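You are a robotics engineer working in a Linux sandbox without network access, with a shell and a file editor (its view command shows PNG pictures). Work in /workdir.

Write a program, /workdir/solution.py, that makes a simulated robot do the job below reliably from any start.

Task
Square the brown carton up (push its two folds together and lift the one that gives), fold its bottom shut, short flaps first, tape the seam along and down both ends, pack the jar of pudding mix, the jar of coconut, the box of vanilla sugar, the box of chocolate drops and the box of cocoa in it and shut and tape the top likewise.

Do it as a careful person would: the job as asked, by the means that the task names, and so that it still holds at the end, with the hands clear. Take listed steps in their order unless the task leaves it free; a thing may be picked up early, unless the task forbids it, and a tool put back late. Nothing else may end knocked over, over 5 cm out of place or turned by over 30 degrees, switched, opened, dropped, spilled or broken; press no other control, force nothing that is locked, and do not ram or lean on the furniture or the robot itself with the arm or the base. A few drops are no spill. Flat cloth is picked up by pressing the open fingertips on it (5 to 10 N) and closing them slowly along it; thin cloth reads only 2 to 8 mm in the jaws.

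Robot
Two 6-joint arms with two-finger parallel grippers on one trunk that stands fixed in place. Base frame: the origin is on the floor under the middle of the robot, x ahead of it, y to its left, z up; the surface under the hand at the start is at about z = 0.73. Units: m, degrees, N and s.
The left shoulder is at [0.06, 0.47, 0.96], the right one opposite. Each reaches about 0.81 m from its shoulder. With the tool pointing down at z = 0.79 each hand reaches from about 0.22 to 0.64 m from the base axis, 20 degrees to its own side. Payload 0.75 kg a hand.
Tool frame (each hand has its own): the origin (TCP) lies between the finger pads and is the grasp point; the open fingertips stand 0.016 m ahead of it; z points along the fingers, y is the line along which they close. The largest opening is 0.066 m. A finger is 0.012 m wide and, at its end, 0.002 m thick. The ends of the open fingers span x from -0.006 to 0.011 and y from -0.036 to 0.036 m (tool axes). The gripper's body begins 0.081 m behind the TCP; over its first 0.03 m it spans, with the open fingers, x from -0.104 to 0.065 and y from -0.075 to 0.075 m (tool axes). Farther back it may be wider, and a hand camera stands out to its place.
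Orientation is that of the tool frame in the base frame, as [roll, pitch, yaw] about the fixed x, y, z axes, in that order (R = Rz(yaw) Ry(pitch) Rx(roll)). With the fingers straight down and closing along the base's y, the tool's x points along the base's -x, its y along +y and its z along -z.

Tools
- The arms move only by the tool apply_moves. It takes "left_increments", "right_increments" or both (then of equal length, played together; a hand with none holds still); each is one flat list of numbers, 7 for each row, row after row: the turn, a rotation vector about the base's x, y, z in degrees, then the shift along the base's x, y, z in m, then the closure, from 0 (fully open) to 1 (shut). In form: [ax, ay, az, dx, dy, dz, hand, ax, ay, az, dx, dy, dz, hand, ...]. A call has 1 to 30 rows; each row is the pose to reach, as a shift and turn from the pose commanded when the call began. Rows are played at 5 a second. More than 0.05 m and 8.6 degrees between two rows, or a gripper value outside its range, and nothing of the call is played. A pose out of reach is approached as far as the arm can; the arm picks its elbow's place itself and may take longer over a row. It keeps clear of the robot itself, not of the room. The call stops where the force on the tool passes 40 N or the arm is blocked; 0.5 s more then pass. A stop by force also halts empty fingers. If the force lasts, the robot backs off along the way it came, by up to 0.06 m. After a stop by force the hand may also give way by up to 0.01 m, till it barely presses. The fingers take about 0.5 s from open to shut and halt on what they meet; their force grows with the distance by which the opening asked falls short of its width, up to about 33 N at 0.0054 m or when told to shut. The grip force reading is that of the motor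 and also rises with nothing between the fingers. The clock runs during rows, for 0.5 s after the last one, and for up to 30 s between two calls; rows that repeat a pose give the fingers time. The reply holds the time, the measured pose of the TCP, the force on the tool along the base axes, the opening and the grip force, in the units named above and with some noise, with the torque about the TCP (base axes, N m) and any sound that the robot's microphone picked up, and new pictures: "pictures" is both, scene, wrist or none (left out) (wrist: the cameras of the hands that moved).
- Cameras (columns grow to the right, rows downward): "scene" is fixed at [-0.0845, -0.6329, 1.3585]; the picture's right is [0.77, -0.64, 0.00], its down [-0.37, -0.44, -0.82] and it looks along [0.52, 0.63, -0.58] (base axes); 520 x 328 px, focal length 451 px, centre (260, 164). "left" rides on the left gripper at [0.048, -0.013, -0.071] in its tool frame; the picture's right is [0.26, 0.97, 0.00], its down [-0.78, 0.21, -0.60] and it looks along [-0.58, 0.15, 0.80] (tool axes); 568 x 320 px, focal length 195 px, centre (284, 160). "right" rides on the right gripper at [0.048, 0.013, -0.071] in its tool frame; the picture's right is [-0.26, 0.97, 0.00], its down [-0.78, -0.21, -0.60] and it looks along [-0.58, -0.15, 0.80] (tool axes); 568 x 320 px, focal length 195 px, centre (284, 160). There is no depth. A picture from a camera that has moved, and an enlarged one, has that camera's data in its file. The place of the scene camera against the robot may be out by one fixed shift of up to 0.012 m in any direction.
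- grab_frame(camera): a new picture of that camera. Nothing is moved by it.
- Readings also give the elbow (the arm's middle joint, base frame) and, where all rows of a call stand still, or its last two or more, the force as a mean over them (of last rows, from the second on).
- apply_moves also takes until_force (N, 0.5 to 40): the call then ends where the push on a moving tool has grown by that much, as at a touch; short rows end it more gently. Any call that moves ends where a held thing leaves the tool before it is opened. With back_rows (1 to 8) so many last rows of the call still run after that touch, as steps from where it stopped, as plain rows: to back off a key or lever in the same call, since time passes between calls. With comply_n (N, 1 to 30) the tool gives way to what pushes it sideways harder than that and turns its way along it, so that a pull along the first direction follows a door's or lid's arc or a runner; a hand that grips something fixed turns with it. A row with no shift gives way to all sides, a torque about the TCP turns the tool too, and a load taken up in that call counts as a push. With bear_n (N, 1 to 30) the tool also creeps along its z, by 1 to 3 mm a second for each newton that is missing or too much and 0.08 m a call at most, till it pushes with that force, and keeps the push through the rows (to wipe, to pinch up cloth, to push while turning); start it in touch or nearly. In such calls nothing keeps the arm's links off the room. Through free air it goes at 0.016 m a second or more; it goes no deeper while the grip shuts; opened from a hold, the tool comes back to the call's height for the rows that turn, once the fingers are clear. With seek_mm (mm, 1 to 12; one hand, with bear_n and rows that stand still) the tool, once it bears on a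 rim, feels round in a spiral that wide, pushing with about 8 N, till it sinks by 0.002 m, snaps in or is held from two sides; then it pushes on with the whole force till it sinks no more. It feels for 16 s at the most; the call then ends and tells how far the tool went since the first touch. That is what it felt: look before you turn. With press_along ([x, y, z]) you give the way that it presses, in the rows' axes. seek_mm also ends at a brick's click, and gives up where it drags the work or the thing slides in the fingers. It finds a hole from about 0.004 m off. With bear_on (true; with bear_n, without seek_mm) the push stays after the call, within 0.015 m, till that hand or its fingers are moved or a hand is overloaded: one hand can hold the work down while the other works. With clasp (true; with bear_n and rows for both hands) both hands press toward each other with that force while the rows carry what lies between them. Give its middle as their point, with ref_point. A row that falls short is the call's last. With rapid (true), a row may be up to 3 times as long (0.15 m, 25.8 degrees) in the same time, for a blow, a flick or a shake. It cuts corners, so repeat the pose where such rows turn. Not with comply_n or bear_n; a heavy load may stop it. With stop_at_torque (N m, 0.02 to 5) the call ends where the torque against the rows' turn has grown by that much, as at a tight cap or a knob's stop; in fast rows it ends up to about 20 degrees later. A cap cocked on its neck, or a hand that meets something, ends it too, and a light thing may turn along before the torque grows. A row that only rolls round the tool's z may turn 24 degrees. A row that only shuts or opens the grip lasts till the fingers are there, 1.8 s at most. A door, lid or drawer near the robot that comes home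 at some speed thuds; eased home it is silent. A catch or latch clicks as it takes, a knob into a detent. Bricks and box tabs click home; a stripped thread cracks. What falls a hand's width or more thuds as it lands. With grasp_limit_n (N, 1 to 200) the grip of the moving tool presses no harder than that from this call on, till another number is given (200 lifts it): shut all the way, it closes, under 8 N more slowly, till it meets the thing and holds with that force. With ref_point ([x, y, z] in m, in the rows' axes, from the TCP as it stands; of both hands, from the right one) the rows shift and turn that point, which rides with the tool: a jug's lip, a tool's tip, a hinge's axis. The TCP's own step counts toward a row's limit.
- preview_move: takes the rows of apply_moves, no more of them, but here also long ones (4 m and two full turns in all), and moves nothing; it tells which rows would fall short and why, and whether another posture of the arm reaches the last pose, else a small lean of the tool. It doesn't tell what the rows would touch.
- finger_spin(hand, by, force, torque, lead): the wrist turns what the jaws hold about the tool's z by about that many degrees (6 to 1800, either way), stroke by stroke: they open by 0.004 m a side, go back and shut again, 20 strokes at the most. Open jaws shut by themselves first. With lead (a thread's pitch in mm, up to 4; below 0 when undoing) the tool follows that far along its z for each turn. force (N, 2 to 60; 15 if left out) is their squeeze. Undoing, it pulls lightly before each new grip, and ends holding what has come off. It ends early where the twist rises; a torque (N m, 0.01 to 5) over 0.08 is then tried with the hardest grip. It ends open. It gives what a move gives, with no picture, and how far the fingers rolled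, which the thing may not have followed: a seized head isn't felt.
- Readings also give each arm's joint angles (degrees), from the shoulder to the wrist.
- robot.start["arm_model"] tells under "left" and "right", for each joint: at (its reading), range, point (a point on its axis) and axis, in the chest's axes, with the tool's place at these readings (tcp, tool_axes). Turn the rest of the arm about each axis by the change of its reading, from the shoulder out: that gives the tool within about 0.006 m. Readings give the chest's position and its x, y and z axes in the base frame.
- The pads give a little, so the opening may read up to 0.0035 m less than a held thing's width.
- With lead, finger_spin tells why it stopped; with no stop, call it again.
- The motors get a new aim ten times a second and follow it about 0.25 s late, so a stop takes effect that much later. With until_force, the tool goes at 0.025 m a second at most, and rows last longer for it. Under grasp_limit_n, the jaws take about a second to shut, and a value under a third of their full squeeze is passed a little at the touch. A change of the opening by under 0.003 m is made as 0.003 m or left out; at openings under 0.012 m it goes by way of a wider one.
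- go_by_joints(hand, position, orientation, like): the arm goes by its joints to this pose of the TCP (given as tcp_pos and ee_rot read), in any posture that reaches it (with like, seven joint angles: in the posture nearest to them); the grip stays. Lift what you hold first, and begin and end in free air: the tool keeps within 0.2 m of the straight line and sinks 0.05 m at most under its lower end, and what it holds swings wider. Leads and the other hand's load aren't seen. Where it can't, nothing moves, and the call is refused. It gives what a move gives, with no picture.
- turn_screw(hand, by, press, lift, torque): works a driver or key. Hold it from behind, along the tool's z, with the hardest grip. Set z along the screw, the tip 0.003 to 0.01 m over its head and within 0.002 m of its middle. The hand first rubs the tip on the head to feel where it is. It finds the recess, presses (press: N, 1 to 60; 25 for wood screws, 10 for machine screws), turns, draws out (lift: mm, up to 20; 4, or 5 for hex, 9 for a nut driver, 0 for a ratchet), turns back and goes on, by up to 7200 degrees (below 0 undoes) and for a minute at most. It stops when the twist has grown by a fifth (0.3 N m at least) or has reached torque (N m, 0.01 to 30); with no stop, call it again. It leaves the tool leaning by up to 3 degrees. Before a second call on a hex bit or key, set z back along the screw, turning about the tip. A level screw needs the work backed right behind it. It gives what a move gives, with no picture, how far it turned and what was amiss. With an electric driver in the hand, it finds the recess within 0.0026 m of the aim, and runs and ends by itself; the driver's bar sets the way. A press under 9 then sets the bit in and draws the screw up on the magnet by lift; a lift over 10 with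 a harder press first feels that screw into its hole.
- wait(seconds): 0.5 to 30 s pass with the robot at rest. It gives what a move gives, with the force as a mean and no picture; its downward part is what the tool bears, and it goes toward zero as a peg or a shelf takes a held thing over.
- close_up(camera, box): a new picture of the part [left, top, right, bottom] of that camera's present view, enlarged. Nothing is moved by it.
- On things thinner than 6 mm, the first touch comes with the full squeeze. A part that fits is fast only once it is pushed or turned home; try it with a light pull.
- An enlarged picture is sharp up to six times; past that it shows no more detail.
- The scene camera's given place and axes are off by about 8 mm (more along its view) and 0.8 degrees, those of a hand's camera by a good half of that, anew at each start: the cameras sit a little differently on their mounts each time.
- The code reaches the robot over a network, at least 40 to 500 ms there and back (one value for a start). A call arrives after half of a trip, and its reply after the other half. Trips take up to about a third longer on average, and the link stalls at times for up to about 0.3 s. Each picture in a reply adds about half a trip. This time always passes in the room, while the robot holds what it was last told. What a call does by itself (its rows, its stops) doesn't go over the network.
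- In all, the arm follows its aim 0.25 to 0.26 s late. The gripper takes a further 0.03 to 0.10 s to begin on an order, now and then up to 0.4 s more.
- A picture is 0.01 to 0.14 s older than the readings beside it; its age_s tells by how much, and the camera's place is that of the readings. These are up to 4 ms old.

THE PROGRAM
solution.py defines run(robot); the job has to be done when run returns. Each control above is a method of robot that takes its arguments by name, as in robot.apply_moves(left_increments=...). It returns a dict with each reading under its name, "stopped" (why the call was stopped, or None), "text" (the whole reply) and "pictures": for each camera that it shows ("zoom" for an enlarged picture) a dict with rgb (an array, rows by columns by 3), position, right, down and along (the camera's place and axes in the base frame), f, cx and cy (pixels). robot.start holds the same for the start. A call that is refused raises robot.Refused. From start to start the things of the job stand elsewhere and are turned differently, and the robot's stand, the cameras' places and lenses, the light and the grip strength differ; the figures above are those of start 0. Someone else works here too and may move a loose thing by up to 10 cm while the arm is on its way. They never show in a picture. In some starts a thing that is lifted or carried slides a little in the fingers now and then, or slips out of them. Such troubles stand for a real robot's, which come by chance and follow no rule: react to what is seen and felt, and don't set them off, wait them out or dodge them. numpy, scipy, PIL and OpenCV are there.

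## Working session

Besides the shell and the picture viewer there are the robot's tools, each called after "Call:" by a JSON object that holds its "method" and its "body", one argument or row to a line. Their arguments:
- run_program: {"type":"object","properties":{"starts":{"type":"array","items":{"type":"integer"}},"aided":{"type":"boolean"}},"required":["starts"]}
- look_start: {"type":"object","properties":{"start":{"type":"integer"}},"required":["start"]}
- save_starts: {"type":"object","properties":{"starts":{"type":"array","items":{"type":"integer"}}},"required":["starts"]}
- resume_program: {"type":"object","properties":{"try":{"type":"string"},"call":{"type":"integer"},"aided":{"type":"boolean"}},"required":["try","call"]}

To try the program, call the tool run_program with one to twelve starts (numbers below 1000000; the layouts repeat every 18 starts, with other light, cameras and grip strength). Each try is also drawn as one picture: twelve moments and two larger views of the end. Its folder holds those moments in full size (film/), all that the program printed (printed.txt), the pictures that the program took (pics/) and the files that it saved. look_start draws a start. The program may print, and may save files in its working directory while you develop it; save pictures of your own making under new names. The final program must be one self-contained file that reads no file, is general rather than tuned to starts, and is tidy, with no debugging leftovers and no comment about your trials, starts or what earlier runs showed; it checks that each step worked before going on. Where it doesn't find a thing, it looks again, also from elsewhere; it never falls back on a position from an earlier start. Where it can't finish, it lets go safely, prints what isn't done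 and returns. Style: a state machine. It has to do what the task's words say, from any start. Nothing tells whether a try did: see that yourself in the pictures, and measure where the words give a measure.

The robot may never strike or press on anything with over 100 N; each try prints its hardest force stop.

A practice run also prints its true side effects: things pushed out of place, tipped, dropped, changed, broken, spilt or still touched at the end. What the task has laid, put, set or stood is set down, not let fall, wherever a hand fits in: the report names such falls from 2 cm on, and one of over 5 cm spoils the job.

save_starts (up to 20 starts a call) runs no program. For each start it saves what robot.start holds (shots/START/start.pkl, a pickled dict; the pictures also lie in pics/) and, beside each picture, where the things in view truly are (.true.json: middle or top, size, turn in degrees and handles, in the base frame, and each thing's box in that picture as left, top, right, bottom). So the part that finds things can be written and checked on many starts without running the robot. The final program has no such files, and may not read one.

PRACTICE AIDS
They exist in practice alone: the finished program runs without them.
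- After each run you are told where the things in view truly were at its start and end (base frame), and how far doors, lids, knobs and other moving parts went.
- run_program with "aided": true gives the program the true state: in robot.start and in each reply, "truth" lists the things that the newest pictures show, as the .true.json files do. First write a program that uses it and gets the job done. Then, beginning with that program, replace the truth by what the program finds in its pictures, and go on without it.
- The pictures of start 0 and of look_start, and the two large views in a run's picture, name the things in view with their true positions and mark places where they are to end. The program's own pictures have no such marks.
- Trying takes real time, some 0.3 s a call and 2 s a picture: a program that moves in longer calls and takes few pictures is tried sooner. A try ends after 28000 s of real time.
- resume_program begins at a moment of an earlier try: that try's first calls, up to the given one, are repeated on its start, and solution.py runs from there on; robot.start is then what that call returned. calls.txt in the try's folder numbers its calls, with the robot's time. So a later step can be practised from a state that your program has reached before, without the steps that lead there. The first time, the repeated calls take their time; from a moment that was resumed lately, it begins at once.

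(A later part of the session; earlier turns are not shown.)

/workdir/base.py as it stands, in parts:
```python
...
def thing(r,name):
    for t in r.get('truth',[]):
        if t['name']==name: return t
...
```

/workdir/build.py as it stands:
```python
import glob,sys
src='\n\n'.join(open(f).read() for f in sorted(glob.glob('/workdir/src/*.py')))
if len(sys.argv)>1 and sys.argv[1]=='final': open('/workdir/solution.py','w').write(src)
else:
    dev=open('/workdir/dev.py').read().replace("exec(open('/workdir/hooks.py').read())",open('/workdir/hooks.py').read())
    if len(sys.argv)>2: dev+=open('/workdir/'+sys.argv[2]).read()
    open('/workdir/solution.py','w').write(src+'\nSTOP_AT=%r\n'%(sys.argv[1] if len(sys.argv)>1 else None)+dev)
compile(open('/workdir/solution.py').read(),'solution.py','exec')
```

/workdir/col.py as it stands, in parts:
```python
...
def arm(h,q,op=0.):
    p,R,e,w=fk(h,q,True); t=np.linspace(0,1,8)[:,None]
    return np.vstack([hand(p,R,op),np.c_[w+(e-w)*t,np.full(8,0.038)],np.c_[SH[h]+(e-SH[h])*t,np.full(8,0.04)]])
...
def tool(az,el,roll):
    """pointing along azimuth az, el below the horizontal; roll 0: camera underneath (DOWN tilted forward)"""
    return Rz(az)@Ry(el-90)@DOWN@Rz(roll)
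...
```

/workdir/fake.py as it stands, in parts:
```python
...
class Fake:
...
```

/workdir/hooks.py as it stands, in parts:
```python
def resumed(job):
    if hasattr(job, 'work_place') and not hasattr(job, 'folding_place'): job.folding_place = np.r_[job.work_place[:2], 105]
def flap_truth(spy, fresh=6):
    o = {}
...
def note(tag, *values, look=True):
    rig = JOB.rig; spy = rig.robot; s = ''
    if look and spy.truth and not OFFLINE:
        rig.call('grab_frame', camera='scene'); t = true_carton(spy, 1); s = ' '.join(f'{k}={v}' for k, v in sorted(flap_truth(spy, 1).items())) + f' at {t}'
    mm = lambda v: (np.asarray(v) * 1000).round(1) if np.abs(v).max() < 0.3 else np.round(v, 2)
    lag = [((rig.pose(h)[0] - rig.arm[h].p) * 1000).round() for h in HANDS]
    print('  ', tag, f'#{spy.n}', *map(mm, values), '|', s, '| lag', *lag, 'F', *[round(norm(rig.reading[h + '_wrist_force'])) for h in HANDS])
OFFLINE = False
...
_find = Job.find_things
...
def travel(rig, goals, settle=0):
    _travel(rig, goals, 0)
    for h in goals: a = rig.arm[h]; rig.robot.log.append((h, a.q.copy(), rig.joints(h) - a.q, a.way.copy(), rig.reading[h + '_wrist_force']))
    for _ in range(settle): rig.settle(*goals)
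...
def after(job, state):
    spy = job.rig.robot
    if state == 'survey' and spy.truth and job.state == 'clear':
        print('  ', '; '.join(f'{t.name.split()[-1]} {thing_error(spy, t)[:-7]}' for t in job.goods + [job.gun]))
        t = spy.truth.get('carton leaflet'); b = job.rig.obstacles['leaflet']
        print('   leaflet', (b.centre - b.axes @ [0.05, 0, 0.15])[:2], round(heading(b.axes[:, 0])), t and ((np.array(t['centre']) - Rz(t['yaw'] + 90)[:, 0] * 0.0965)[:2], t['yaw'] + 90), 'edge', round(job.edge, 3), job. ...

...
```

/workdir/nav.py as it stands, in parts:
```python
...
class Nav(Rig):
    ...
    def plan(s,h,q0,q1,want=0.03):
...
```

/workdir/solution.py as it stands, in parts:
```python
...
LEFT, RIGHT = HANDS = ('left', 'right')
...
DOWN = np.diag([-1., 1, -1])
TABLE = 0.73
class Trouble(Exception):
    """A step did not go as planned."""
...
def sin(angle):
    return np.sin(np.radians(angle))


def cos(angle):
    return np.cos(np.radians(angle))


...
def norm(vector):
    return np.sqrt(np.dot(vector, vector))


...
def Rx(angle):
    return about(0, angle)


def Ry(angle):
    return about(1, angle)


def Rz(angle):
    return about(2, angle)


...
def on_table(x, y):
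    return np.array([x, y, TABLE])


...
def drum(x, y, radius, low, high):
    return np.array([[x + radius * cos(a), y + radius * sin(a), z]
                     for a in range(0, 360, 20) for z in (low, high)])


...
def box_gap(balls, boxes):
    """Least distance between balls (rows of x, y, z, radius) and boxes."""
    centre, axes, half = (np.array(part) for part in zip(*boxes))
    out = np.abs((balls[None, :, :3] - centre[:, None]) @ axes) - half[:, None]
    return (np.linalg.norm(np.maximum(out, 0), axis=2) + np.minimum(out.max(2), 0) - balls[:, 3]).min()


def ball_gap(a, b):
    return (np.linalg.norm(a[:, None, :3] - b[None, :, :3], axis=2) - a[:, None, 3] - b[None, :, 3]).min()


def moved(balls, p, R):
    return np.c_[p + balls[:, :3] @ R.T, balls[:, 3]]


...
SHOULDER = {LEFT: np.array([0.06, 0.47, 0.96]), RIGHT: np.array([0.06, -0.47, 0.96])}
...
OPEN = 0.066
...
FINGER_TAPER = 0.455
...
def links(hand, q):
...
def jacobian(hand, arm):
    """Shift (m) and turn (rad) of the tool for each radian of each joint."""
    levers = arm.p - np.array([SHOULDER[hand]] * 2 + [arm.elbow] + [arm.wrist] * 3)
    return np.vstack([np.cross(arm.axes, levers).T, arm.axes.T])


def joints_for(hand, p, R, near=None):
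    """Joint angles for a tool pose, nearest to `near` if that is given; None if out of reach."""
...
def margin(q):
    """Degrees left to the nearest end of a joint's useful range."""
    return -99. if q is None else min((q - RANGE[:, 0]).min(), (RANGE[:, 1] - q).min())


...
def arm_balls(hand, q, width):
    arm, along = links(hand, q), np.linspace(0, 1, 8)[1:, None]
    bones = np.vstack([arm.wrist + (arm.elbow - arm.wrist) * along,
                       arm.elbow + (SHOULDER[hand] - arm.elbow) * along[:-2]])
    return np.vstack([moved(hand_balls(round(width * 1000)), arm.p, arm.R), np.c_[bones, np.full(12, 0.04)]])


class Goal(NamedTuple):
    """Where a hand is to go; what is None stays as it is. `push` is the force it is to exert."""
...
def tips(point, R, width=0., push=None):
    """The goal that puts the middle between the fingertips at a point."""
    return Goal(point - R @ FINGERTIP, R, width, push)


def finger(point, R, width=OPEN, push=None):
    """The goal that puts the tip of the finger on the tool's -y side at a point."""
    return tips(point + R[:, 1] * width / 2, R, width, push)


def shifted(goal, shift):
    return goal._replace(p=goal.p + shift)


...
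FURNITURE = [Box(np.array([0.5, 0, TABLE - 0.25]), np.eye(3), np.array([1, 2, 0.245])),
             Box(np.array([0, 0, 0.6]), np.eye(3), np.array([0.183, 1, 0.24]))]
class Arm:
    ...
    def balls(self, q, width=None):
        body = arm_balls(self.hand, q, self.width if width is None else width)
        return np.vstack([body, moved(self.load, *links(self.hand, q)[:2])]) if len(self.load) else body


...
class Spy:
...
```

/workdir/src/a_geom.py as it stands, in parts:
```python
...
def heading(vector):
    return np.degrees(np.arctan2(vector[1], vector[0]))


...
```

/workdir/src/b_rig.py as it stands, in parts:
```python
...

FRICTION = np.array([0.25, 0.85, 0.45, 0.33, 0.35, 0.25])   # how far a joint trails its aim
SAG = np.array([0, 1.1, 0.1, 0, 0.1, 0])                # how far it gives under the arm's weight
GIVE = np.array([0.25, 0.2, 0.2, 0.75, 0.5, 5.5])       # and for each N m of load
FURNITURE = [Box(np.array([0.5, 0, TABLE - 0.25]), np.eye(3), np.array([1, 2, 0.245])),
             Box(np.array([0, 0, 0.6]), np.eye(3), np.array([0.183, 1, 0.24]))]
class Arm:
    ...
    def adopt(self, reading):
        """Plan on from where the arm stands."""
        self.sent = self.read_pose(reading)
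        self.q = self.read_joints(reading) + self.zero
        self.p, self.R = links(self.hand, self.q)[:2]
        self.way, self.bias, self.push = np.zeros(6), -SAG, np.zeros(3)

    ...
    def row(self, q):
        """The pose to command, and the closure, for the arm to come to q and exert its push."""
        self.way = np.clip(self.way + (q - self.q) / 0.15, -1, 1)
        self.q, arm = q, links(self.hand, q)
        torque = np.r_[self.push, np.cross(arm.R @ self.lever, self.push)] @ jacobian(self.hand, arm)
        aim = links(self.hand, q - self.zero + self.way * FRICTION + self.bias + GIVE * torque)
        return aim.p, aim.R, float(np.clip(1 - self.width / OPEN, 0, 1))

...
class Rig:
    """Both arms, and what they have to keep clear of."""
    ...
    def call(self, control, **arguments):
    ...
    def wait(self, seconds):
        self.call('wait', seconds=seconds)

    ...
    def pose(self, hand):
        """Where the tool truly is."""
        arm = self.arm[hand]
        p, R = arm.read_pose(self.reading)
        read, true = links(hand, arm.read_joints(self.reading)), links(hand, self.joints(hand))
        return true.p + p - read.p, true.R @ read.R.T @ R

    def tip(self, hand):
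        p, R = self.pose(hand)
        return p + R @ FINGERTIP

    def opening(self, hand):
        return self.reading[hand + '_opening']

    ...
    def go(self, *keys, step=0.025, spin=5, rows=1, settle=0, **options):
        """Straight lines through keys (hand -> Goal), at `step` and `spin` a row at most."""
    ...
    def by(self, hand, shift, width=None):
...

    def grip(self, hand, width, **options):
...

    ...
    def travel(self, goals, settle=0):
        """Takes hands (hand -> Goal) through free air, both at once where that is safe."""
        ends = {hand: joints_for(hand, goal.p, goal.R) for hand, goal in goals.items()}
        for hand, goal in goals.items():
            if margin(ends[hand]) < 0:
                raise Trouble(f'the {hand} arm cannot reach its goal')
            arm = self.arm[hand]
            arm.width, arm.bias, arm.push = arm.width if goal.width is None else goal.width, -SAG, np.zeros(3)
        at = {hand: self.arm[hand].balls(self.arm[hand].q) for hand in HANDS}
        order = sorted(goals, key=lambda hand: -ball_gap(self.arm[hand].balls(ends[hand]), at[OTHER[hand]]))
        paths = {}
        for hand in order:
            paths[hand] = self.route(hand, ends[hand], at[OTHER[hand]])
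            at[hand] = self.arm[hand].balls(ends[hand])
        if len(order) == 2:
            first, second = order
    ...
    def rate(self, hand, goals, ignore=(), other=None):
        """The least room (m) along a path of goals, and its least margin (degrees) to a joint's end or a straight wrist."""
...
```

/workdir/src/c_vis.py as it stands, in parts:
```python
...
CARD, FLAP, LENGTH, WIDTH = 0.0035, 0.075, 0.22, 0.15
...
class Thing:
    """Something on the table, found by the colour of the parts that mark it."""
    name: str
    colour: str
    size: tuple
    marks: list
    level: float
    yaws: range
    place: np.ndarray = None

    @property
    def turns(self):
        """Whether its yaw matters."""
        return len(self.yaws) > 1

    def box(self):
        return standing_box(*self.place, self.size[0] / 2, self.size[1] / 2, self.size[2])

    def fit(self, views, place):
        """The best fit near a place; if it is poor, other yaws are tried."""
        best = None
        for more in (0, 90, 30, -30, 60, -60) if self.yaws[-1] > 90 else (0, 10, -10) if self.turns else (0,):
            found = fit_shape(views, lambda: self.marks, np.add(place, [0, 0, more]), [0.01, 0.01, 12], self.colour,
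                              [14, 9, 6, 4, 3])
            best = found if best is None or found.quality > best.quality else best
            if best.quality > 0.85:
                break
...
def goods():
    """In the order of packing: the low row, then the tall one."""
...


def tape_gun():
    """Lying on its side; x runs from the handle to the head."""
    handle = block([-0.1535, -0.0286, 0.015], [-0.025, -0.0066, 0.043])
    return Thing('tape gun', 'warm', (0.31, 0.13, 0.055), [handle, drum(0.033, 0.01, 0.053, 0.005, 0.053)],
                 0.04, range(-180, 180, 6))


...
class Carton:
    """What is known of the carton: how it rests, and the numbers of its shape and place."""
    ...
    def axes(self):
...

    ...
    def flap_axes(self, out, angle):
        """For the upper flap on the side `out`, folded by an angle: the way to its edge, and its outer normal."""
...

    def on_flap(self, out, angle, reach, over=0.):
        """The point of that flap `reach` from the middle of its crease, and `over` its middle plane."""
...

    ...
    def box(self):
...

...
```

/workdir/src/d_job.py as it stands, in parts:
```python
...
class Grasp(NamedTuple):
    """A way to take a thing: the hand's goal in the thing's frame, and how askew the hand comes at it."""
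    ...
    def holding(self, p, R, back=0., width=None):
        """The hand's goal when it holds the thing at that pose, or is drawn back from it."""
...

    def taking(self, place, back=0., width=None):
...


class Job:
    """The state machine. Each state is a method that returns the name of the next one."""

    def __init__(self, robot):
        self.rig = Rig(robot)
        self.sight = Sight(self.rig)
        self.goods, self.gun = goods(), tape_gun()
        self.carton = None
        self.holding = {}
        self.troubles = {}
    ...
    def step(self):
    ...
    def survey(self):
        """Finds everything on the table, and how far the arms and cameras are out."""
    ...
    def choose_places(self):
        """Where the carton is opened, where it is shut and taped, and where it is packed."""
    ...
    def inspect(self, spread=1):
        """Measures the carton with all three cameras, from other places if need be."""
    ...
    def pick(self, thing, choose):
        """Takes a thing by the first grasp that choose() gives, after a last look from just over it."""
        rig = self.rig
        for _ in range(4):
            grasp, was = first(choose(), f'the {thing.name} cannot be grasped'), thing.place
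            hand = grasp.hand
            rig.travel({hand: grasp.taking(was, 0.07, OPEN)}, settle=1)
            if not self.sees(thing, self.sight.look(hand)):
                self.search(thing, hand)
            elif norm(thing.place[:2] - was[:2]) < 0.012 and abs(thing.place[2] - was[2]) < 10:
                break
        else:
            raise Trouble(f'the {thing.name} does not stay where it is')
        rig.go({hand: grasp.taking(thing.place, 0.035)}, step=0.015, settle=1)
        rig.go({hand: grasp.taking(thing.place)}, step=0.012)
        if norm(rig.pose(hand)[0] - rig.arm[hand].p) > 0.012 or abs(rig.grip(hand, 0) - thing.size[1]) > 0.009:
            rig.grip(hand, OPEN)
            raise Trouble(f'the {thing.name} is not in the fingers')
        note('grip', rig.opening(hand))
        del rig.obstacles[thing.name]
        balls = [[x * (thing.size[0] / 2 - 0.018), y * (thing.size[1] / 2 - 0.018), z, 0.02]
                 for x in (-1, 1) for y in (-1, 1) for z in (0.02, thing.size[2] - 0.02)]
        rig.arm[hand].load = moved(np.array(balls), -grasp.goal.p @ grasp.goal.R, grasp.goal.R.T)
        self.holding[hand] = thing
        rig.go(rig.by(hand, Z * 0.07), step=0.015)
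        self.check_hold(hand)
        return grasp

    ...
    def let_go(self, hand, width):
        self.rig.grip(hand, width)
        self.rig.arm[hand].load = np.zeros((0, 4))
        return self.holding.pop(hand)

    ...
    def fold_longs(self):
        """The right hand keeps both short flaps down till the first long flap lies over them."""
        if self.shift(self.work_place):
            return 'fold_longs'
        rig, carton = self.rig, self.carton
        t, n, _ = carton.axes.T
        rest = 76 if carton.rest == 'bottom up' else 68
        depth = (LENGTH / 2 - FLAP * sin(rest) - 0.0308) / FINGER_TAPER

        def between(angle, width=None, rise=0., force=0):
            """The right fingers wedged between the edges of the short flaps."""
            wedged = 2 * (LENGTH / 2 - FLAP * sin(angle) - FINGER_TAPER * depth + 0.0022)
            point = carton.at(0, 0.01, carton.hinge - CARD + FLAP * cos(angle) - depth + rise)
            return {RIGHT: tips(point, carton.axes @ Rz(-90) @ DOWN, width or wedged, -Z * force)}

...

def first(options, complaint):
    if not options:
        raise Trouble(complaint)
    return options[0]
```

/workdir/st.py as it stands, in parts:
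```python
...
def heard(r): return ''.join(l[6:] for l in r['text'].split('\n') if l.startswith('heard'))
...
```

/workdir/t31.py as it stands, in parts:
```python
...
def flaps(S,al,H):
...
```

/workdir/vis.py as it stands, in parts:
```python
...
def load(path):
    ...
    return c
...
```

```bash
cd /workdir; python - <<'E'
s=open('src/b_rig.py').read()
s=s.replace('''FRICTION = np.array([0.25, 0.85, 0.45, 0.33, 0.35, 0.25])   # how far a joint trails its aim
SAG = np.array([0, 1.1, 0.1, 0, 0.1, 0])                # how far it gives under the arm's weight
GIVE = np.array([0.25, 0.2, 0.2, 0.75, 0.5, 5.5])       # and for each N m of load
''','''# How far each joint trails its aim: by friction, by more friction and by sag for each metre of the
# leverage that the arm's weight has on it, and by giving way to each N m of a push.
FRICTION, MORE_FRICTION = np.array([0.22, 0.42, 0.42, 0.2, 0.28, 0.25]), np.array([0, 0.62, 0.16, 1, 0, 0])
SAG, GIVE = np.array([0, 1.2, 0.5, 2.5, 1.3, 0]), np.array([0.25, 0.2, 0.2, 0.75, 0.5, 5.5])
''')
s=s.replace("self.way, self.bias, self.push = np.zeros(6), -SAG, np.zeros(3)","self.way, self.bias, self.push = np.zeros(6), np.zeros(6), np.zeros(3)")
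s=s.replace("arm.width, arm.bias, arm.push = arm.width if goal.width is None else goal.width, -SAG, np.zeros(3)","arm.width, arm.bias, arm.push = arm.width if goal.width is None else goal.width, np.zeros(6), np.zeros(3)")
s=s.replace('''        torque = np.r_[self.push, np.cross(arm.R @ self.lever, self.push)] @ jacobian(self.hand, arm)
        aim = links(self.hand, q - self.zero + self.way * FRICTION + self.bias + GIVE * torque)
''','''        slopes = jacobian(self.hand, arm)
        torque = np.r_[self.push, np.cross(arm.R @ self.lever, self.push)] @ slopes
        leverage = -slopes[2]
        leverage[1:3] += np.cross([arm.elbow + arm.wrist - 2 * SHOULDER[self.hand], arm.wrist - arm.elbow], -Z) @ arm.axes[1]
        trail = self.way * (FRICTION + MORE_FRICTION * np.abs(leverage)) - SAG * leverage + GIVE * torque
        aim = links(self.hand, q - self.zero + trail + self.bias)
''')
open('src/b_rig.py','w').write(s)

s=open('src/d_job.py').read()
a=s.index("        rest = 76 if carton.rest"); b=s.index("def first(options")
s=s[:a]+'''        rest = 78 if carton.rest == 'bottom up' else 68
        depth = (LENGTH / 2 - FLAP * sin(rest) - 0.0308) / FINGER_TAPER

        def between(angle, width=None, rise=0., force=0):
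            """The right fingers wedged between the edges of the short flaps."""
            wedged = 2 * (LENGTH / 2 - FLAP * sin(angle) - FINGER_TAPER * depth + 0.0022)
            point = carton.at(0, 0.042, carton.hinge - CARD + FLAP * cos(angle) - depth + rise)
            return {RIGHT: tips(point, carton.axes @ Rz(87) @ DOWN, width or wedged, -Z * force)}

        def far(angle, width=OPEN, against=0, force=8):
            """One left finger on the far flap; when that is down, the other one lies against the wall."""
            push = n * against - carton.flap_axes(-Y, angle)[1] * force * np.interp(angle, [0, 40], [0, 1])
            point = carton.on_flap(-Y, angle, np.interp(angle, [50, 90], [0.057, 0.047]), 0.004) + t * 0.04
            return {LEFT: finger(point, tool(carton.yaw + 145, 46, -28), width, push)}

        def near(angle, force=7):
            push = -carton.flap_axes(Y, angle)[1] * force * np.interp(angle, [0, 40], [0, 1])
            return {RIGHT: tips(carton.on_flap(Y, angle, 0.058, 0.004) + t * 0.025, tool(carton.yaw - 90, 50), 0, push)}

        rig.travel({**between(rest, 0.04, 0.085), **far(-28)})
        rig.go(between(rest, 0.04, 0.025), settle=1)
        rig.go(between(rest, 0.04), step=0.01, settle=1)
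        rig.go(between(rest), rows=3)
        rig.go(*[between(angle, force=3) for angle in range(rest + 3, 94, 3)])
        note('down', rig.opening(RIGHT))
        rig.go(*[far(angle) for angle in range(-18, 100, 8)], far(98), far(98, 0.056))
        note('far', rig.opening(LEFT))
        self.check_flat(LEFT, rig.tip(LEFT) - rig.arm[LEFT].R[:, 1] * 0.028)
        rig.go(between(92, 0.04), between(92, 0.04, 0.11))
        rig.travel(near(-30))
        rig.go(*[{**near(angle), **far(98, 0.056, 5 * cos(angle) * np.clip(angle / 30, 0, 1))} for angle in range(-14, 99, 7)])
        note('near')
        self.check_flat(RIGHT, rig.tip(RIGHT))
        rig.wait(10)
        rig.go(*[{**near(angle, 0), **far(angle, force=0)} for angle in (95, 80, 65, 50, 30)], step=0.012)
        rig.go({**rig.by(LEFT, Z * 0.07), **rig.by(RIGHT, Z * 0.07)})
        carton.numbers[4:] = 88, 88, 53, 53
        rig.obstacles['carton'] = carton.box()
        return 'fetch_gun'

    def check_flat(self, hand, fingertip):
        note('flat', fingertip[2] - TABLE - self.carton.hinge, look=False)
        if fingertip[2] > TABLE + self.carton.hinge + 0.018:
            raise Trouble(f'the flap under the {hand} hand does not go down')

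    # ------------------------------------------------------------ taping

    def gun_grasps(self, place, slack):
        """Ways to come at the tape gun's handle, turned by up to `slack`, the best first."""
        found = []
        for skew, tilt in itertools.product(np.linspace(-slack, slack, 7), (6, 11, 16)):
            grasp = GUN_GRASP._replace(askew=Rz(skew) @ Ry(tilt))
            down = grasp.taking(place)
            path = [grasp.taking(place, back) for back in (0.07, 0.05, 0.025)] + [shifted(down, Z * z) for z in (0, 0.03, 0.06, 0.09)]
            room, spare = self.rig.rate(RIGHT, path, ignore=[self.gun.name])
            if room > 0 and spare > 3:
                found.append(grasp._replace(cost=abs(skew) / 2 + tilt / 3 - min(spare, 16)))
        return sorted(found, key=lambda grasp: grasp.cost)

    def fetch_gun(self):
        self.inspect([3, 1, 1, 8, 8])
        self.pick(self.gun, lambda: self.gun_grasps(self.gun.place, 12))
        return 'hold_shut'

    def hold_shut(self):
        """The left fingertips press both long flaps down, at the near end of the seam."""
        rig, carton = self.rig, self.carton

        def astride(height, width, force=0):
            return {LEFT: tips(carton.at(0.085, 0, carton.hinge + height), tool(carton.yaw + 180, 42), width, -Z * force)}

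        rig.travel({**astride(0.08, OPEN), RIGHT: Roller(rig, carton).goal(-0.15, 0.075, 70)})
        rig.go(astride(0.048, OPEN), settle=1)
        rig.go(astride(0.028, 0.06, 3), astride(0.014, 0.04, 8), astride(0.002, 0.028, 16), step=0.006)
        note('held')
        self.check_flat(LEFT, rig.tip(LEFT))
        return 'tape'

    def tape(self):
        """One strip: up the far wall, along the seam and down the near wall, where the blade cuts it."""
        rig, carton = self.rig, self.carton
        roller, t, end = Roller(rig, carton), carton.axes[:, 0], LENGTH / 2 + CARD + ROLLER_RADIUS

        def brace(force):
            rig.go({LEFT: Goal(push=-t * force - Z * 16)})

        def aside(height, force=0):
            return {LEFT: tips(carton.at(-0.03, -0.052, carton.hinge + height), tool(carton.yaw + 120, 45), 0, -Z * force)}

        roller.to(-end - 0.02, 0.03, 70)
        roller.to(-end - 0.015, -0.055, 70)
        roller.to(-end - 0.008, -0.055, 70)
        roller.lay(np.array([1, 0]), -end, np.arange(-0.055, 0, 0.01), 70, 6.5, brace)
        roller.to(-end - 0.006, 0, 70)
        roller.to(-end - 0.003, 0.026, 70)
        roller.to(-0.105, 0.022, 70)
        roller.lay(np.array([0, -1]), ROLLER_RADIUS, np.arange(-0.105, -0.02, 0.012), 70, 8)
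        note('begun')
        rig.go(rig.by(LEFT, Z * 0.03), rig.by(LEFT, Z * 0.08 + t * 0.05 - carton.axes[:, 1] * 0.08), step=0.015)
        roller.lay(np.array([0, -1]), roller.at()[2], np.arange(-0.012, 0.11, 0.012), 65, 8)
        rig.travel(aside(0.04))
        rig.go(aside(0.01), aside(0.002, 16), step=0.008)
        note('aside')
        roller.to(0.112, 0.024, 60)
        roller.to(end + 0.01, 0.02, 30)
        roller.to(end + 0.008, -0.006, 30)
        roller.lay(np.array([-1, 0]), end, np.arange(-0.006, -0.06, -0.01), 30, 7)
        note('down')
        for pitch in (38, 46, 54):
            roller.to(roller.at()[0], -0.058, pitch, np.array([-4, 0]))
        roller.to(end + 0.025, -0.05, 45)
        roller.to(end + 0.03, 0.08, 45)
        rig.go(rig.by(LEFT, Z * 0.06))
        note('taped')
        return 'stow_gun'

    def stow_gun(self):
        rig, plans = self.rig, []
        for skew in range(-18, 19, 3):
            place = self.gun.place + [0, 0, skew]
            down = GUN_GRASP.holding(on_table(*place[:2]), Rz(place[2]), width=0)
            away = GUN_GRASP.holding(on_table(*place[:2]), Rz(place[2]), 0.07)
            spare = rig.rate(RIGHT, [shifted(down, Z * z) for z in (0.08, 0.05, 0.025, 0)] + [away])[1]
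            plans.append((min(spare, 16) - abs(skew) / 3, place, down, away))
        _, place, down, away = max(plans, key=lambda plan: plan[0])
        rig.travel({RIGHT: shifted(down, Z * 0.08)}, settle=1)
        rig.go({RIGHT: shifted(down, Z * 0.015)}, step=0.015)
        rig.go({RIGHT: shifted(down, -Z * 0.002)}, step=0.006)
        self.let_go(RIGHT, 0.05)
        self.gun.place = place
        rig.obstacles[self.gun.name] = self.gun.box()
        rig.go({RIGHT: away}, step=0.02)
        self.inspect([3, 1, 1, 8, 8])
        return None


'''+s[b:]
s=s.replace('''class Job:
''','''GUN_GRASP = Grasp(RIGHT, Goal(np.array([-0.047, -0.0176, 0.024]), Ry(-53) @ DOWN @ Rz(180), 0.05))
ROLLER, ROLLER_RADIUS = np.array([0.141, -0.05, 0.029]), 0.0125


class Roller:
    """Guides the tape gun by its roller: x along the carton's seam, z up from its top."""

    def __init__(self, rig, carton):
        self.rig, self.axes, self.origin = rig, carton.axes, carton.at(0, 0, carton.hinge + CARD / 2)
        self.trim = np.zeros(3)
        rig.arm[RIGHT].lever = (ROLLER - GUN_GRASP.goal.p) @ GUN_GRASP.goal.R

    def at(self):
        p, R = self.rig.pose(RIGHT)
        return (p + R @ self.rig.arm[RIGHT].lever - self.origin) @ self.axes

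    def goal(self, x, z, pitch, push=(0, 0)):
        gun = self.axes @ Rz(180) @ Ry(pitch) @ Rx(90)
        point = self.origin + self.axes @ (self.trim + [x, 0, z])
        return GUN_GRASP.holding(point - gun @ ROLLER, gun, width=0)._replace(push=self.axes @ [push[0], 0, push[1]])

    def to(self, x, z, pitch, push=(0, 0)):
        """Moves, learns how far the arm trails where it doesn't press, and tells what was heard."""
        self.rig.heard = ''
        self.rig.go({RIGHT: self.goal(x, z, pitch, push)}, step=0.01, spin=3)
        self.trim += 0.6 * np.clip([x, 0, z] - self.at(), -0.01, 0.01) * np.equal([push[0], 0, push[1]], 0)
        note('roll', [x, z], pitch, self.at(), self.trim, np.round(push, 1), self.rig.opening(RIGHT), self.rig.heard, look=False)
        return self.rig.heard

    def lay(self, inward, level, stations, pitch, force, brace=None):
        """Presses the roller on a face that lies at about `level`, and rolls it through stations."""
        def to(level, station, force):
            self.to(*((level, station) if inward[0] else (station, level)), pitch, inward * force)
            return self.at()[0 if inward[0] else 2]

        for _ in range(5):
            level, was = to(level, stations[0], 3), level
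            if abs(level - was) < 0.0012:
                break
        if brace:
            brace(force * 0.7)
        for station in stations:
            to(level + inward.sum() * 0.003, station, force)
        if brace:
            brace(0)


class Job:
''')
# pick: general for the gun
s=s.replace('''or abs(rig.grip(hand, 0) - thing.size[1]) > 0.009:''','''or abs(rig.grip(hand, 0) - thing.waist) > 0.009:''')
s=s.replace('''        balls = [[x * (thing.size[0] / 2 - 0.018), y * (thing.size[1] / 2 - 0.018), z, 0.02]
                 for x in (-1, 1) for y in (-1, 1) for z in (0.02, thing.size[2] - 0.02)]
        rig.arm[hand].load = moved(np.array(balls), -grasp.goal.p @ grasp.goal.R, grasp.goal.R.T)
''','''        rig.arm[hand].load = moved(thing.balls, -grasp.goal.p @ grasp.goal.R, grasp.goal.R.T)
''')
s=s.replace('''        self.rig.arm[hand].load = np.zeros((0, 4))
''','''        self.rig.arm[hand].load, self.rig.arm[hand].lever = np.zeros((0, 4)), np.zeros(3)
''')
s=s.replace("""            elif norm(thing.place[:2] - was[:2]) < 0.012""","""            elif norm(thing.place[:2] - was[:2]) < 0.012""")
open('src/d_job.py','w').write(s)

s=open('src/c_vis.py').read()
s=s.replace('''    yaws: range
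    place: np.ndarray = None
''','''    yaws: range
    waist: float = None       # its width where it is held
    balls: np.ndarray = None  # its shape, to keep clear when it is carried
    place: np.ndarray = None

    def __post_init__(self):
        length, width, height = self.size
        if self.balls is None:
            self.waist = width
            self.balls = np.array([[x * (length / 2 - 0.018), y * (width / 2 - 0.018), z, 0.02]
                                   for x in (-1, 1) for y in (-1, 1) for z in (0.02, height - 0.02)])
''')
s=s.replace('''    return Thing('tape gun', 'warm', (0.31, 0.13, 0.055), [handle, drum(0.033, 0.01, 0.053, 0.005, 0.053)],
                 0.04, range(-180, 180, 6))
''','''    balls = ([[x, -0.0176, 0.029, 0.016] for x in np.linspace(-0.14, -0.03, 6)]
             + [[0.033 + 0.03 * cos(a), 0.01 + 0.03 * sin(a), 0.029, 0.028] for a in range(0, 360, 45)]
             + [[x, y, z, 0.014] for x, y in ((0.141, -0.05), (0.125, -0.03), (0.1, -0.025)) for z in (0.015, 0.043)])
    return Thing('tape gun', 'warm', (0.31, 0.13, 0.055), [handle, drum(0.033, 0.01, 0.053, 0.005, 0.053)],
                 0.04, range(-180, 180, 6), 0.022, np.array(balls))
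''')
open('src/c_vis.py','w').write(s)

s=open('hooks.py').read()
s=s.replace("    if hasattr(job, 'work_place') and not","""    for t, fresh in zip(job.goods + [job.gun], goods() + [tape_gun()]): t.waist, t.balls, t.marks = fresh.waist, fresh.balls, fresh.marks
    for a in job.rig.arm.values():
        if not getattr(job, 'newfriction', False): a.bias = np.zeros(6)
    job.newfriction = True
    if hasattr(job, 'work_place') and not""")
s=s.replace("    mm = lambda v: (np.asarray(v)","    mm = lambda v: v if isinstance(v, str) else (np.asarray(v)")
s=s.replace("    print('  ', tag, f'#{spy.n}', *map(mm, values), '|', s,","    if tag == 'roll': return print('    ', f'#{spy.n}', *[str(mm(v)).replace('. ', ' ').replace('.]', ']').replace('  ', ' ') for v in [np.round(v, 3) if np.size(v) > 1 else v for v in values]])\n    print('  ', tag, f'#{spy.n}', *map(mm, values), '|', s,")
s=s.replace("def resumed(job):\n","def resumed(job):\n    if job.state is None: job.state = RESUME_AS\n")
s+="RESUME_AS = None\n"
open('hooks.py','w').write(s)
E
python build.py None; cat > t18.py <<'E'
from fake import *
import time,sys
S.OFFLINE=True
views,c,err,truth,log=pickle.load(open('runs/067_start7/survey.pkl','rb'))
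f=Fake(7); j=S.JOB=S.Job(S.Spy(f)); j.rig.robot.truth=truth; j.carton=S.Carton('lying',[*c,2]); t=time.time()
S._find(j,views); j.choose_places(); j.state='clear'; S.after(j,'survey'); print(time.time()-t)
S.Job.sees=lambda *a:True; S.Carton.measure=lambda *a:True; S.Job.check_hold=lambda *a:None
g=S.Rig.grip; S.Rig.grip=lambda r,h,w,**k:g(r,h,w)*0+(0.022 if j.state=='fetch_gun' else 0.047)
S.GIVE*=0; S.SAG*=0; S.FRICTION*=0; S.MORE_FRICTION*=0
while j.state: s=j.state; t=time.time(); j.step(); print(s,round(f.r['clock']),round(time.time()-t,1),[round(S.margin(j.rig.arm[h].q)) for h in S.HANDS],j.rig.arm['right'].q.round())
E
time python t18.py 2>&1 | cut -c1-150 | grep -v "^     #" | tail -22; python - <<'E'
from solution import *
import col
c=Carton('bottom up',[0.42,-0.14,150,0,0,0,0,0]); T=c.axes[:,0]; p=70
x=-T*cos(p)-Z*sin(p); y=-T*sin(p)+Z*cos(p); print(np.allclose(np.column_stack([x,y,np.cross(x,y)]), c.axes@Rz(180)@Ry(p)@Rx(90)))
E
```

```text
   flat #150 -4.1 |  | lag [0. 0. 0.] [-0. -0.  0.] F 2 1
fold_longs 353 0.2 [41, 63] [ 36. -12. 115.  23.  41. -37.]
   grip #162 0.0 |  | lag [-0.  0.  0.] [-0.  0. -0.] F 2 1
fetch_gun 369 0.1 [29, 36] [-42.  34. 101.  73.  38.  67.]
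   held #167 |  | lag [-0.  0.  0.] [ 0.  0. -0.] F 2 1
   flat #167 2.0 |  | lag [-0.  0.  0.] [ 0.  0. -0.] F 2 1
hold_shut 383 0.1 [31, 46] [ 29.   8.  68.   5.  63. -39.]
   begun #191 |  | lag [-0.  0.  0.] [-0.  0.  0.] F 2 1
tape: the left arm cannot reach its goal
tape 438 0.1 [63, 48] [ 79.  -5.  77. -32.  78.   9.]
   begun #235 |  | lag [0. 0. 0.] [ 0.  0. -0.] F 2 1
tape: the left arm cannot reach its goal
tape 494 0.1 [60, 48] [ 79.  -5.  77. -32.  78.   9.]
   begun #277 |  | lag [0. 0. 0.] [-0. -0. -0.] F 2 1
tape: the left arm cannot reach its goal
tape 551 0.1 [49, 48] [ 79.  -5.  77. -32.  78.   9.]
   begun #319 |  | lag [0. 0. 0.] [ 0. -0.  0.] F 2 1
tape: the left arm cannot reach its goal
tape 607 0.1 [34, 48] [ 79.  -5.  77. -32.  78.   9.]
   begun #361 |  | lag [ 0. -0.  0.] [ 0.  0. -0.] F 2 1
tape: the left arm cannot follow its path
tape 646 0.1 [34, 54] [ 49.  -7.  76.  -9.  70. -18.]
True
real	0m12.386s
user	0m12.012s
sys	0m0.247s
```

```bash
cd /workdir; cat > t34.py <<'E'
from solution import *
from fake import Fake
rig=Rig(Fake(7)); arm=rig.arm[RIGHT]; arm.load=moved(tape_gun().balls,-GUN_GRASP.goal.p@GUN_GRASP.goal.R,GUN_GRASP.goal.R.T); arm.width=0.022
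cs=[Carton(r,[x,y,150,0,90,90,90,90]) for r in ('bottom up','upright') for x,y in ((0.38,-0.15),(0.455,-0.15))]
R_={}
for i,c in enumerate(cs):
    ro=Roller(rig,c); B=[]; out=[]
    for x,z,p in ((-0.15,0.075,70),(-0.14,-0.055,70),(-0.126,-0.055,70),(-0.02,0.0125,70),(0.11,0.0125,65),(0.136,0.02,30),(0.126,-0.058,30),(0.126,-0.058,54),(0.15,0.08,45)):
        g=ro.goal(x,z,p); q=joints_for(RIGHT,g.p,g.R); B.append(arm.balls(q)); out.append((round(min(margin(q),q[4])),round(box_gap(B[-1],FURNITURE[1:]),3)))
    print(c.rest,c.numbers[:2],out); R_[i]=B
    g=tips(c.at(0.085,0,c.hinge),tool(330,42)); q=joints_for(LEFT,g.p,g.R); print('   hold',q.round(),round(ball_gap(arm_balls(LEFT,q,0.028),B[3]),3),round(box_gap(arm_balls(LEFT,q,0.028),FURNITURE[1:]),3))
res=[]
for a,az,dip,roll in itertools.product((-0.03,0,0.02),range(110,160,10),(30,38,46),(-90,-45,0,45,90)):
    gap,sp=9,99
    for i,c in enumerate(cs):
        g=tips(c.at(a,-0.052,c.hinge),tool(150+az,dip,roll)); q=joints_for(LEFT,g.p,g.R)
        if q is None: sp=-99; break
        sp=min(sp,margin(q),q[4],q[2]-35); b=arm_balls(LEFT,q,0); gap=min(gap,*[ball_gap(b,B) for B in R_[i][4:]])
    res.append((round(min(gap,0.04)*1000+min(sp,20)),a,az,dip,roll,round(gap,3),round(sp)))
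for r in sorted(res)[::-1][:8]: print(*r)
E
python t34.py
```

```text
bottom up [ 0.38 -0.15] [(53, np.float64(0.165)), (36, np.float64(0.165)), (35, np.float64(0.165)), (49, np.float64(0.167)), (60, np.float64(0.11)), (41, np.float64(0.1)), (45, np.float64(0.064)), (61, np.float64(0.067)), (42, np.float64(0.146))]
   hold [ 78.  38.  74. -51.  45.  78.] 0.07 0.08
bottom up [ 0.455 -0.15 ] [(32, np.float64(0.156)), (41, np.float64(0.159)), (40, np.float64(0.16)), (49, np.float64(0.165)), (55, np.float64(0.166)), (50, np.float64(0.157)), (47, np.float64(0.098)), (52, np.float64(0.142)), (50, np.float64(0.162))]
   hold [ 70.  42.  66. -46.  42.  66.] 0.07 0.122
upright [ 0.38 -0.15] [(47, np.float64(0.165)), (22, np.float64(0.163)), (22, np.float64(0.164)), (36, np.float64(0.167)), (50, np.float64(0.081)), (45, np.float64(0.06)), (37, np.float64(-0.002)), (54, np.float64(0.04)), (49, np.float64(0.082))]
   hold [ 78.  44.  77. -60.  39.  89.] 0.07 0.017
upright [ 0.455 -0.15 ] [(51, np.float64(0.159)), (28, np.float64(0.156)), (27, np.float64(0.157)), (36, np.float64(0.164)), (43, np.float64(0.156)), (47, np.float64(0.1)), (39, np.float64(0.025)), (45, np.float64(0.108)), (58, np.float64(0.14))]
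   hold [ 70.  48.  69. -55.  36.  78.] 0.07 0.087
56 0.02 130 30 0 0.038 18
54 0.02 130 30 -45 0.036 17
53 0.02 120 38 -45 0.04 13
53 0.02 120 30 0 0.054 13
53 0.02 120 30 -45 0.052 13
53 0.02 120 30 -90 0.047 13
53 0 130 30 -45 0.039 13
52 0.02 120 38 0 0.039 13
```

```bash
cd /workdir; sed -i 's/tips(carton.at(-0.03, -0.052, carton.hinge + height), tool(carton.yaw + 120, 45), 0, -Z \* force)/tips(carton.at(0.02, -0.052, carton.hinge + height), tool(carton.yaw + 125, 34, -20), 0, -Z * force)/' src/d_job.py; sed -i "s/^RESUME_AS = None/RESUME_AS = 'fetch_gun'/" hooks.py; python build.py None;  python t18.py 2>&1 | cut -c1-150 | grep -v "^     #" | tail -6; grep -n "call\b" runs/074_start3/log.txt | tail -3; sed -n '214,218p' runs/074_start3/calls.txt | cut -c1-100; python build.py tape
```

```text
   begun #191 |  | lag [-0.  0.  0.] [-0.  0.  0.] F 2 1
   aside #206 |  | lag [0. 0. 0.] [-0. -0.  0.] F 2 1
   down #216 |  | lag [0. 0. 0.] [0. 0. 0.] F 2 1
   taped #222 |  | lag [0. 0. 0.] [-0.  0.  0.] F 2 1
tape 461 0.2 [33, 44] [ 95.  10.  78. -55.  82.  22.]
stow_gun 489 0.2 [29, 56] [ 39. -20. 112.   1.  70.  -3.]
10:== fold_longs call 202 t 422 real 206 cpu 2
15:== fold_longs call 216 t 447 real 293 cpu 2
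24:== END None call 245 t 515 real 532 cpu 3
214 444.2 s apply_moves
215 445.7 s apply_moves
216 447.1 s wait
217 451.2 s apply_moves
218 451.6 s grab_frame
```

```bash
cd /workdir; cat >> hooks.py <<'E'
_withdraw = Job.withdraw
def withdraw(job):
    if HALT: job.state = None
    else: _withdraw(job)
Job.withdraw = withdraw
HALT = True
def gun_in_hand(job):
    spy = job.rig.robot; job.rig.call('grab_frame', camera='right'); t = spy.truth.get('red tape gun')
    if t: p, R = job.rig.pose(RIGHT); G = R @ GUN_GRASP.goal.R.T; print('   gun off (gun axes)', ((np.array(t['centre']) - p - G @ (Z * 0.029 - GUN_GRASP.goal.p)) @ G * 1000).round(1), t['yaw'], t['tilt'], 'model', round(heading(G[:, 0])), round(np.degrees(np.arccos(G[2, 2]))), 'fresh', spy.n - t['at'])
_after = after
def after(job, state):
    _after(job, state)
    if state in ('fetch_gun', 'hold_shut', 'tape') and not OFFLINE and job.rig.robot.truth: gun_in_hand(job)
E
python build.py None
```

```text
(no output)
```

Call:
{"method": "resume_program", "body": {
  "try": "074_start3",
  "call": 216,
  "aided": true
}}

```text
start 3: the program ran to its end; ended at 679 s after 123 calls; force stops 0; side effects: none; picture: runs/075_start3/film.png
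truly, at the start (base frame, m): brown carton middle [0.294, -0.153, 0.732], turned -88.0 degrees; jar of pudding mix middle [0.489, 0.02, 0.763], turned -91.0 degrees; brown carton inside top [0.25, -0.155, 0.808], turned -88.0 degrees; jar of coconut middle [0.369, 0.117, 0.763], turned -114.0 degrees; box of vanilla sugar middle [0.352, 0.02, 0.748], turned -91.0 degrees; box of chocolate drops middle [0.548, 0.14, 0.749], turned 109.0 degrees; box of cocoa middle [0.339, 0.208, 0.761], turned -154.0 degrees; brown carton back top flap middle [0.389, -0.299, 0.741], turned to 0.0 degrees (shut 90.0, open 0.0); brown carton back wall middle [0.3, -0.303, 0.741], turned to 178.0 degrees (shut 90.0, open 0.0); brown carton front top flap middle [0.383, -0.149, 0.732], turned to 0.0 degrees (shut 90.0, open 0.0); brown carton left top flap middle [0.378, -0.114, 0.738], turned to 0.0 degrees (shut 90.0, open 0.0); brown carton left wall middle [0.293, -0.118, 0.738], turned to 2.0 degrees (shut 90.0, open 0.0); brown carton back bottom flap middle [0.212, -0.306, 0.741], turned to 0.0 degrees (shut 90.0, open 0.0); carton leaflet middle [0.637, -0.24, 0.863], turned -91.0 degrees; brown carton front bottom flap middle [0.205, -0.157, 0.732], turned to 0.0 degrees (shut 90.0, open 0.0); brown carton left bottom flap middle [0.208, -0.121, 0.738], turned to 0.0 degrees (shut 90.0, open 0.0)
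truly, at the end (base frame, m): brown carton middle [0.369, -0.214, 0.856], turned -29.0 degrees; jar of pudding mix middle [0.456, 0.546, 0.763], turned -34.0 degrees; brown carton inside top [0.406, -0.146, 0.901], turned -29.0 degrees; jar of coconut middle [0.476, 0.427, 0.763], turned -72.0 degrees; box of vanilla sugar middle [0.319, 0.308, 0.748], turned -66.0 degrees; box of chocolate drops middle [0.556, 0.352, 0.749], turned 129.0 degrees; box of cocoa middle [0.439, 0.308, 0.761], turned -135.0 degrees; brown carton left bottom flap middle [0.344, -0.114, 0.903], turned to 90.0 degrees (shut 90.0, open 0.0); brown carton front bottom flap middle [0.387, -0.18, 0.907], turned to 90.2 degrees (shut 90.0, open 0.0); brown carton back bottom flap middle [0.43, -0.116, 0.907], turned to 90.3 degrees (shut 90.0, open 0.0); brown carton left wall middle [0.311, -0.094, 0.856], turned to 87.5 degrees (shut 90.0, open 0.0); brown carton back wall middle [0.449, -0.082, 0.856], turned to 92.5 degrees (shut 90.0, open 0.0); brown carton right bottom flap middle [0.474, -0.182, 0.903], turned to 90.0 degrees (shut 90.0, open 0.0); brown carton front top flap middle [0.369, -0.214, 0.768], turned to -0.1 degrees (shut 90.0, open 0.0); brown carton left top flap middle [0.311, -0.094, 0.772], turned to -0.4 degrees (shut 90.0, open 0.0); brown carton back top flap middle [0.448, -0.083, 0.768], turned to 1.1 degrees (shut 90.0, open 0.0)
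truly, parts that move: brown carton back top flap turns from 90 (shut) to 0 (open) degrees: 0 at the start, -0.3 to 5.2 on the way, 1.1 at the end; brown carton back wall turns from 90 (shut) to 0 (open) degrees: 178 at the start, 85.7 to 178 on the way, 92.5 at the end; brown carton front top flap turns from 90 (shut) to 0 (open) degrees: 0 at the start, -2.4 to 1.6 on the way, -0.1 at the end; brown carton left top flap turns from 90 (shut) to 0 (open) degrees: 0 at the start, -0.6 to 0 on the way, -0.4 at the end; brown carton left wall turns from 90 (shut) to 0 (open) degrees: 2 at the start, 2 to 94.3 on the way, 87.5 at the end; brown carton back bottom flap turns from 90 (shut) to 0 (open) degrees: 0 at the start, -6.8 to 90.5 on the way, 90.3 at the end; brown carton front bottom flap turns from 90 (shut) to 0 (open) degrees: 0 at the start, -0.4 to 90.3 on the way, 90.2 at the end; brown carton left bottom flap turns from 90 (shut) to 0 (open) degrees: 0 at the start, -0.8 to 132.6 on the way, 90 at the end
```

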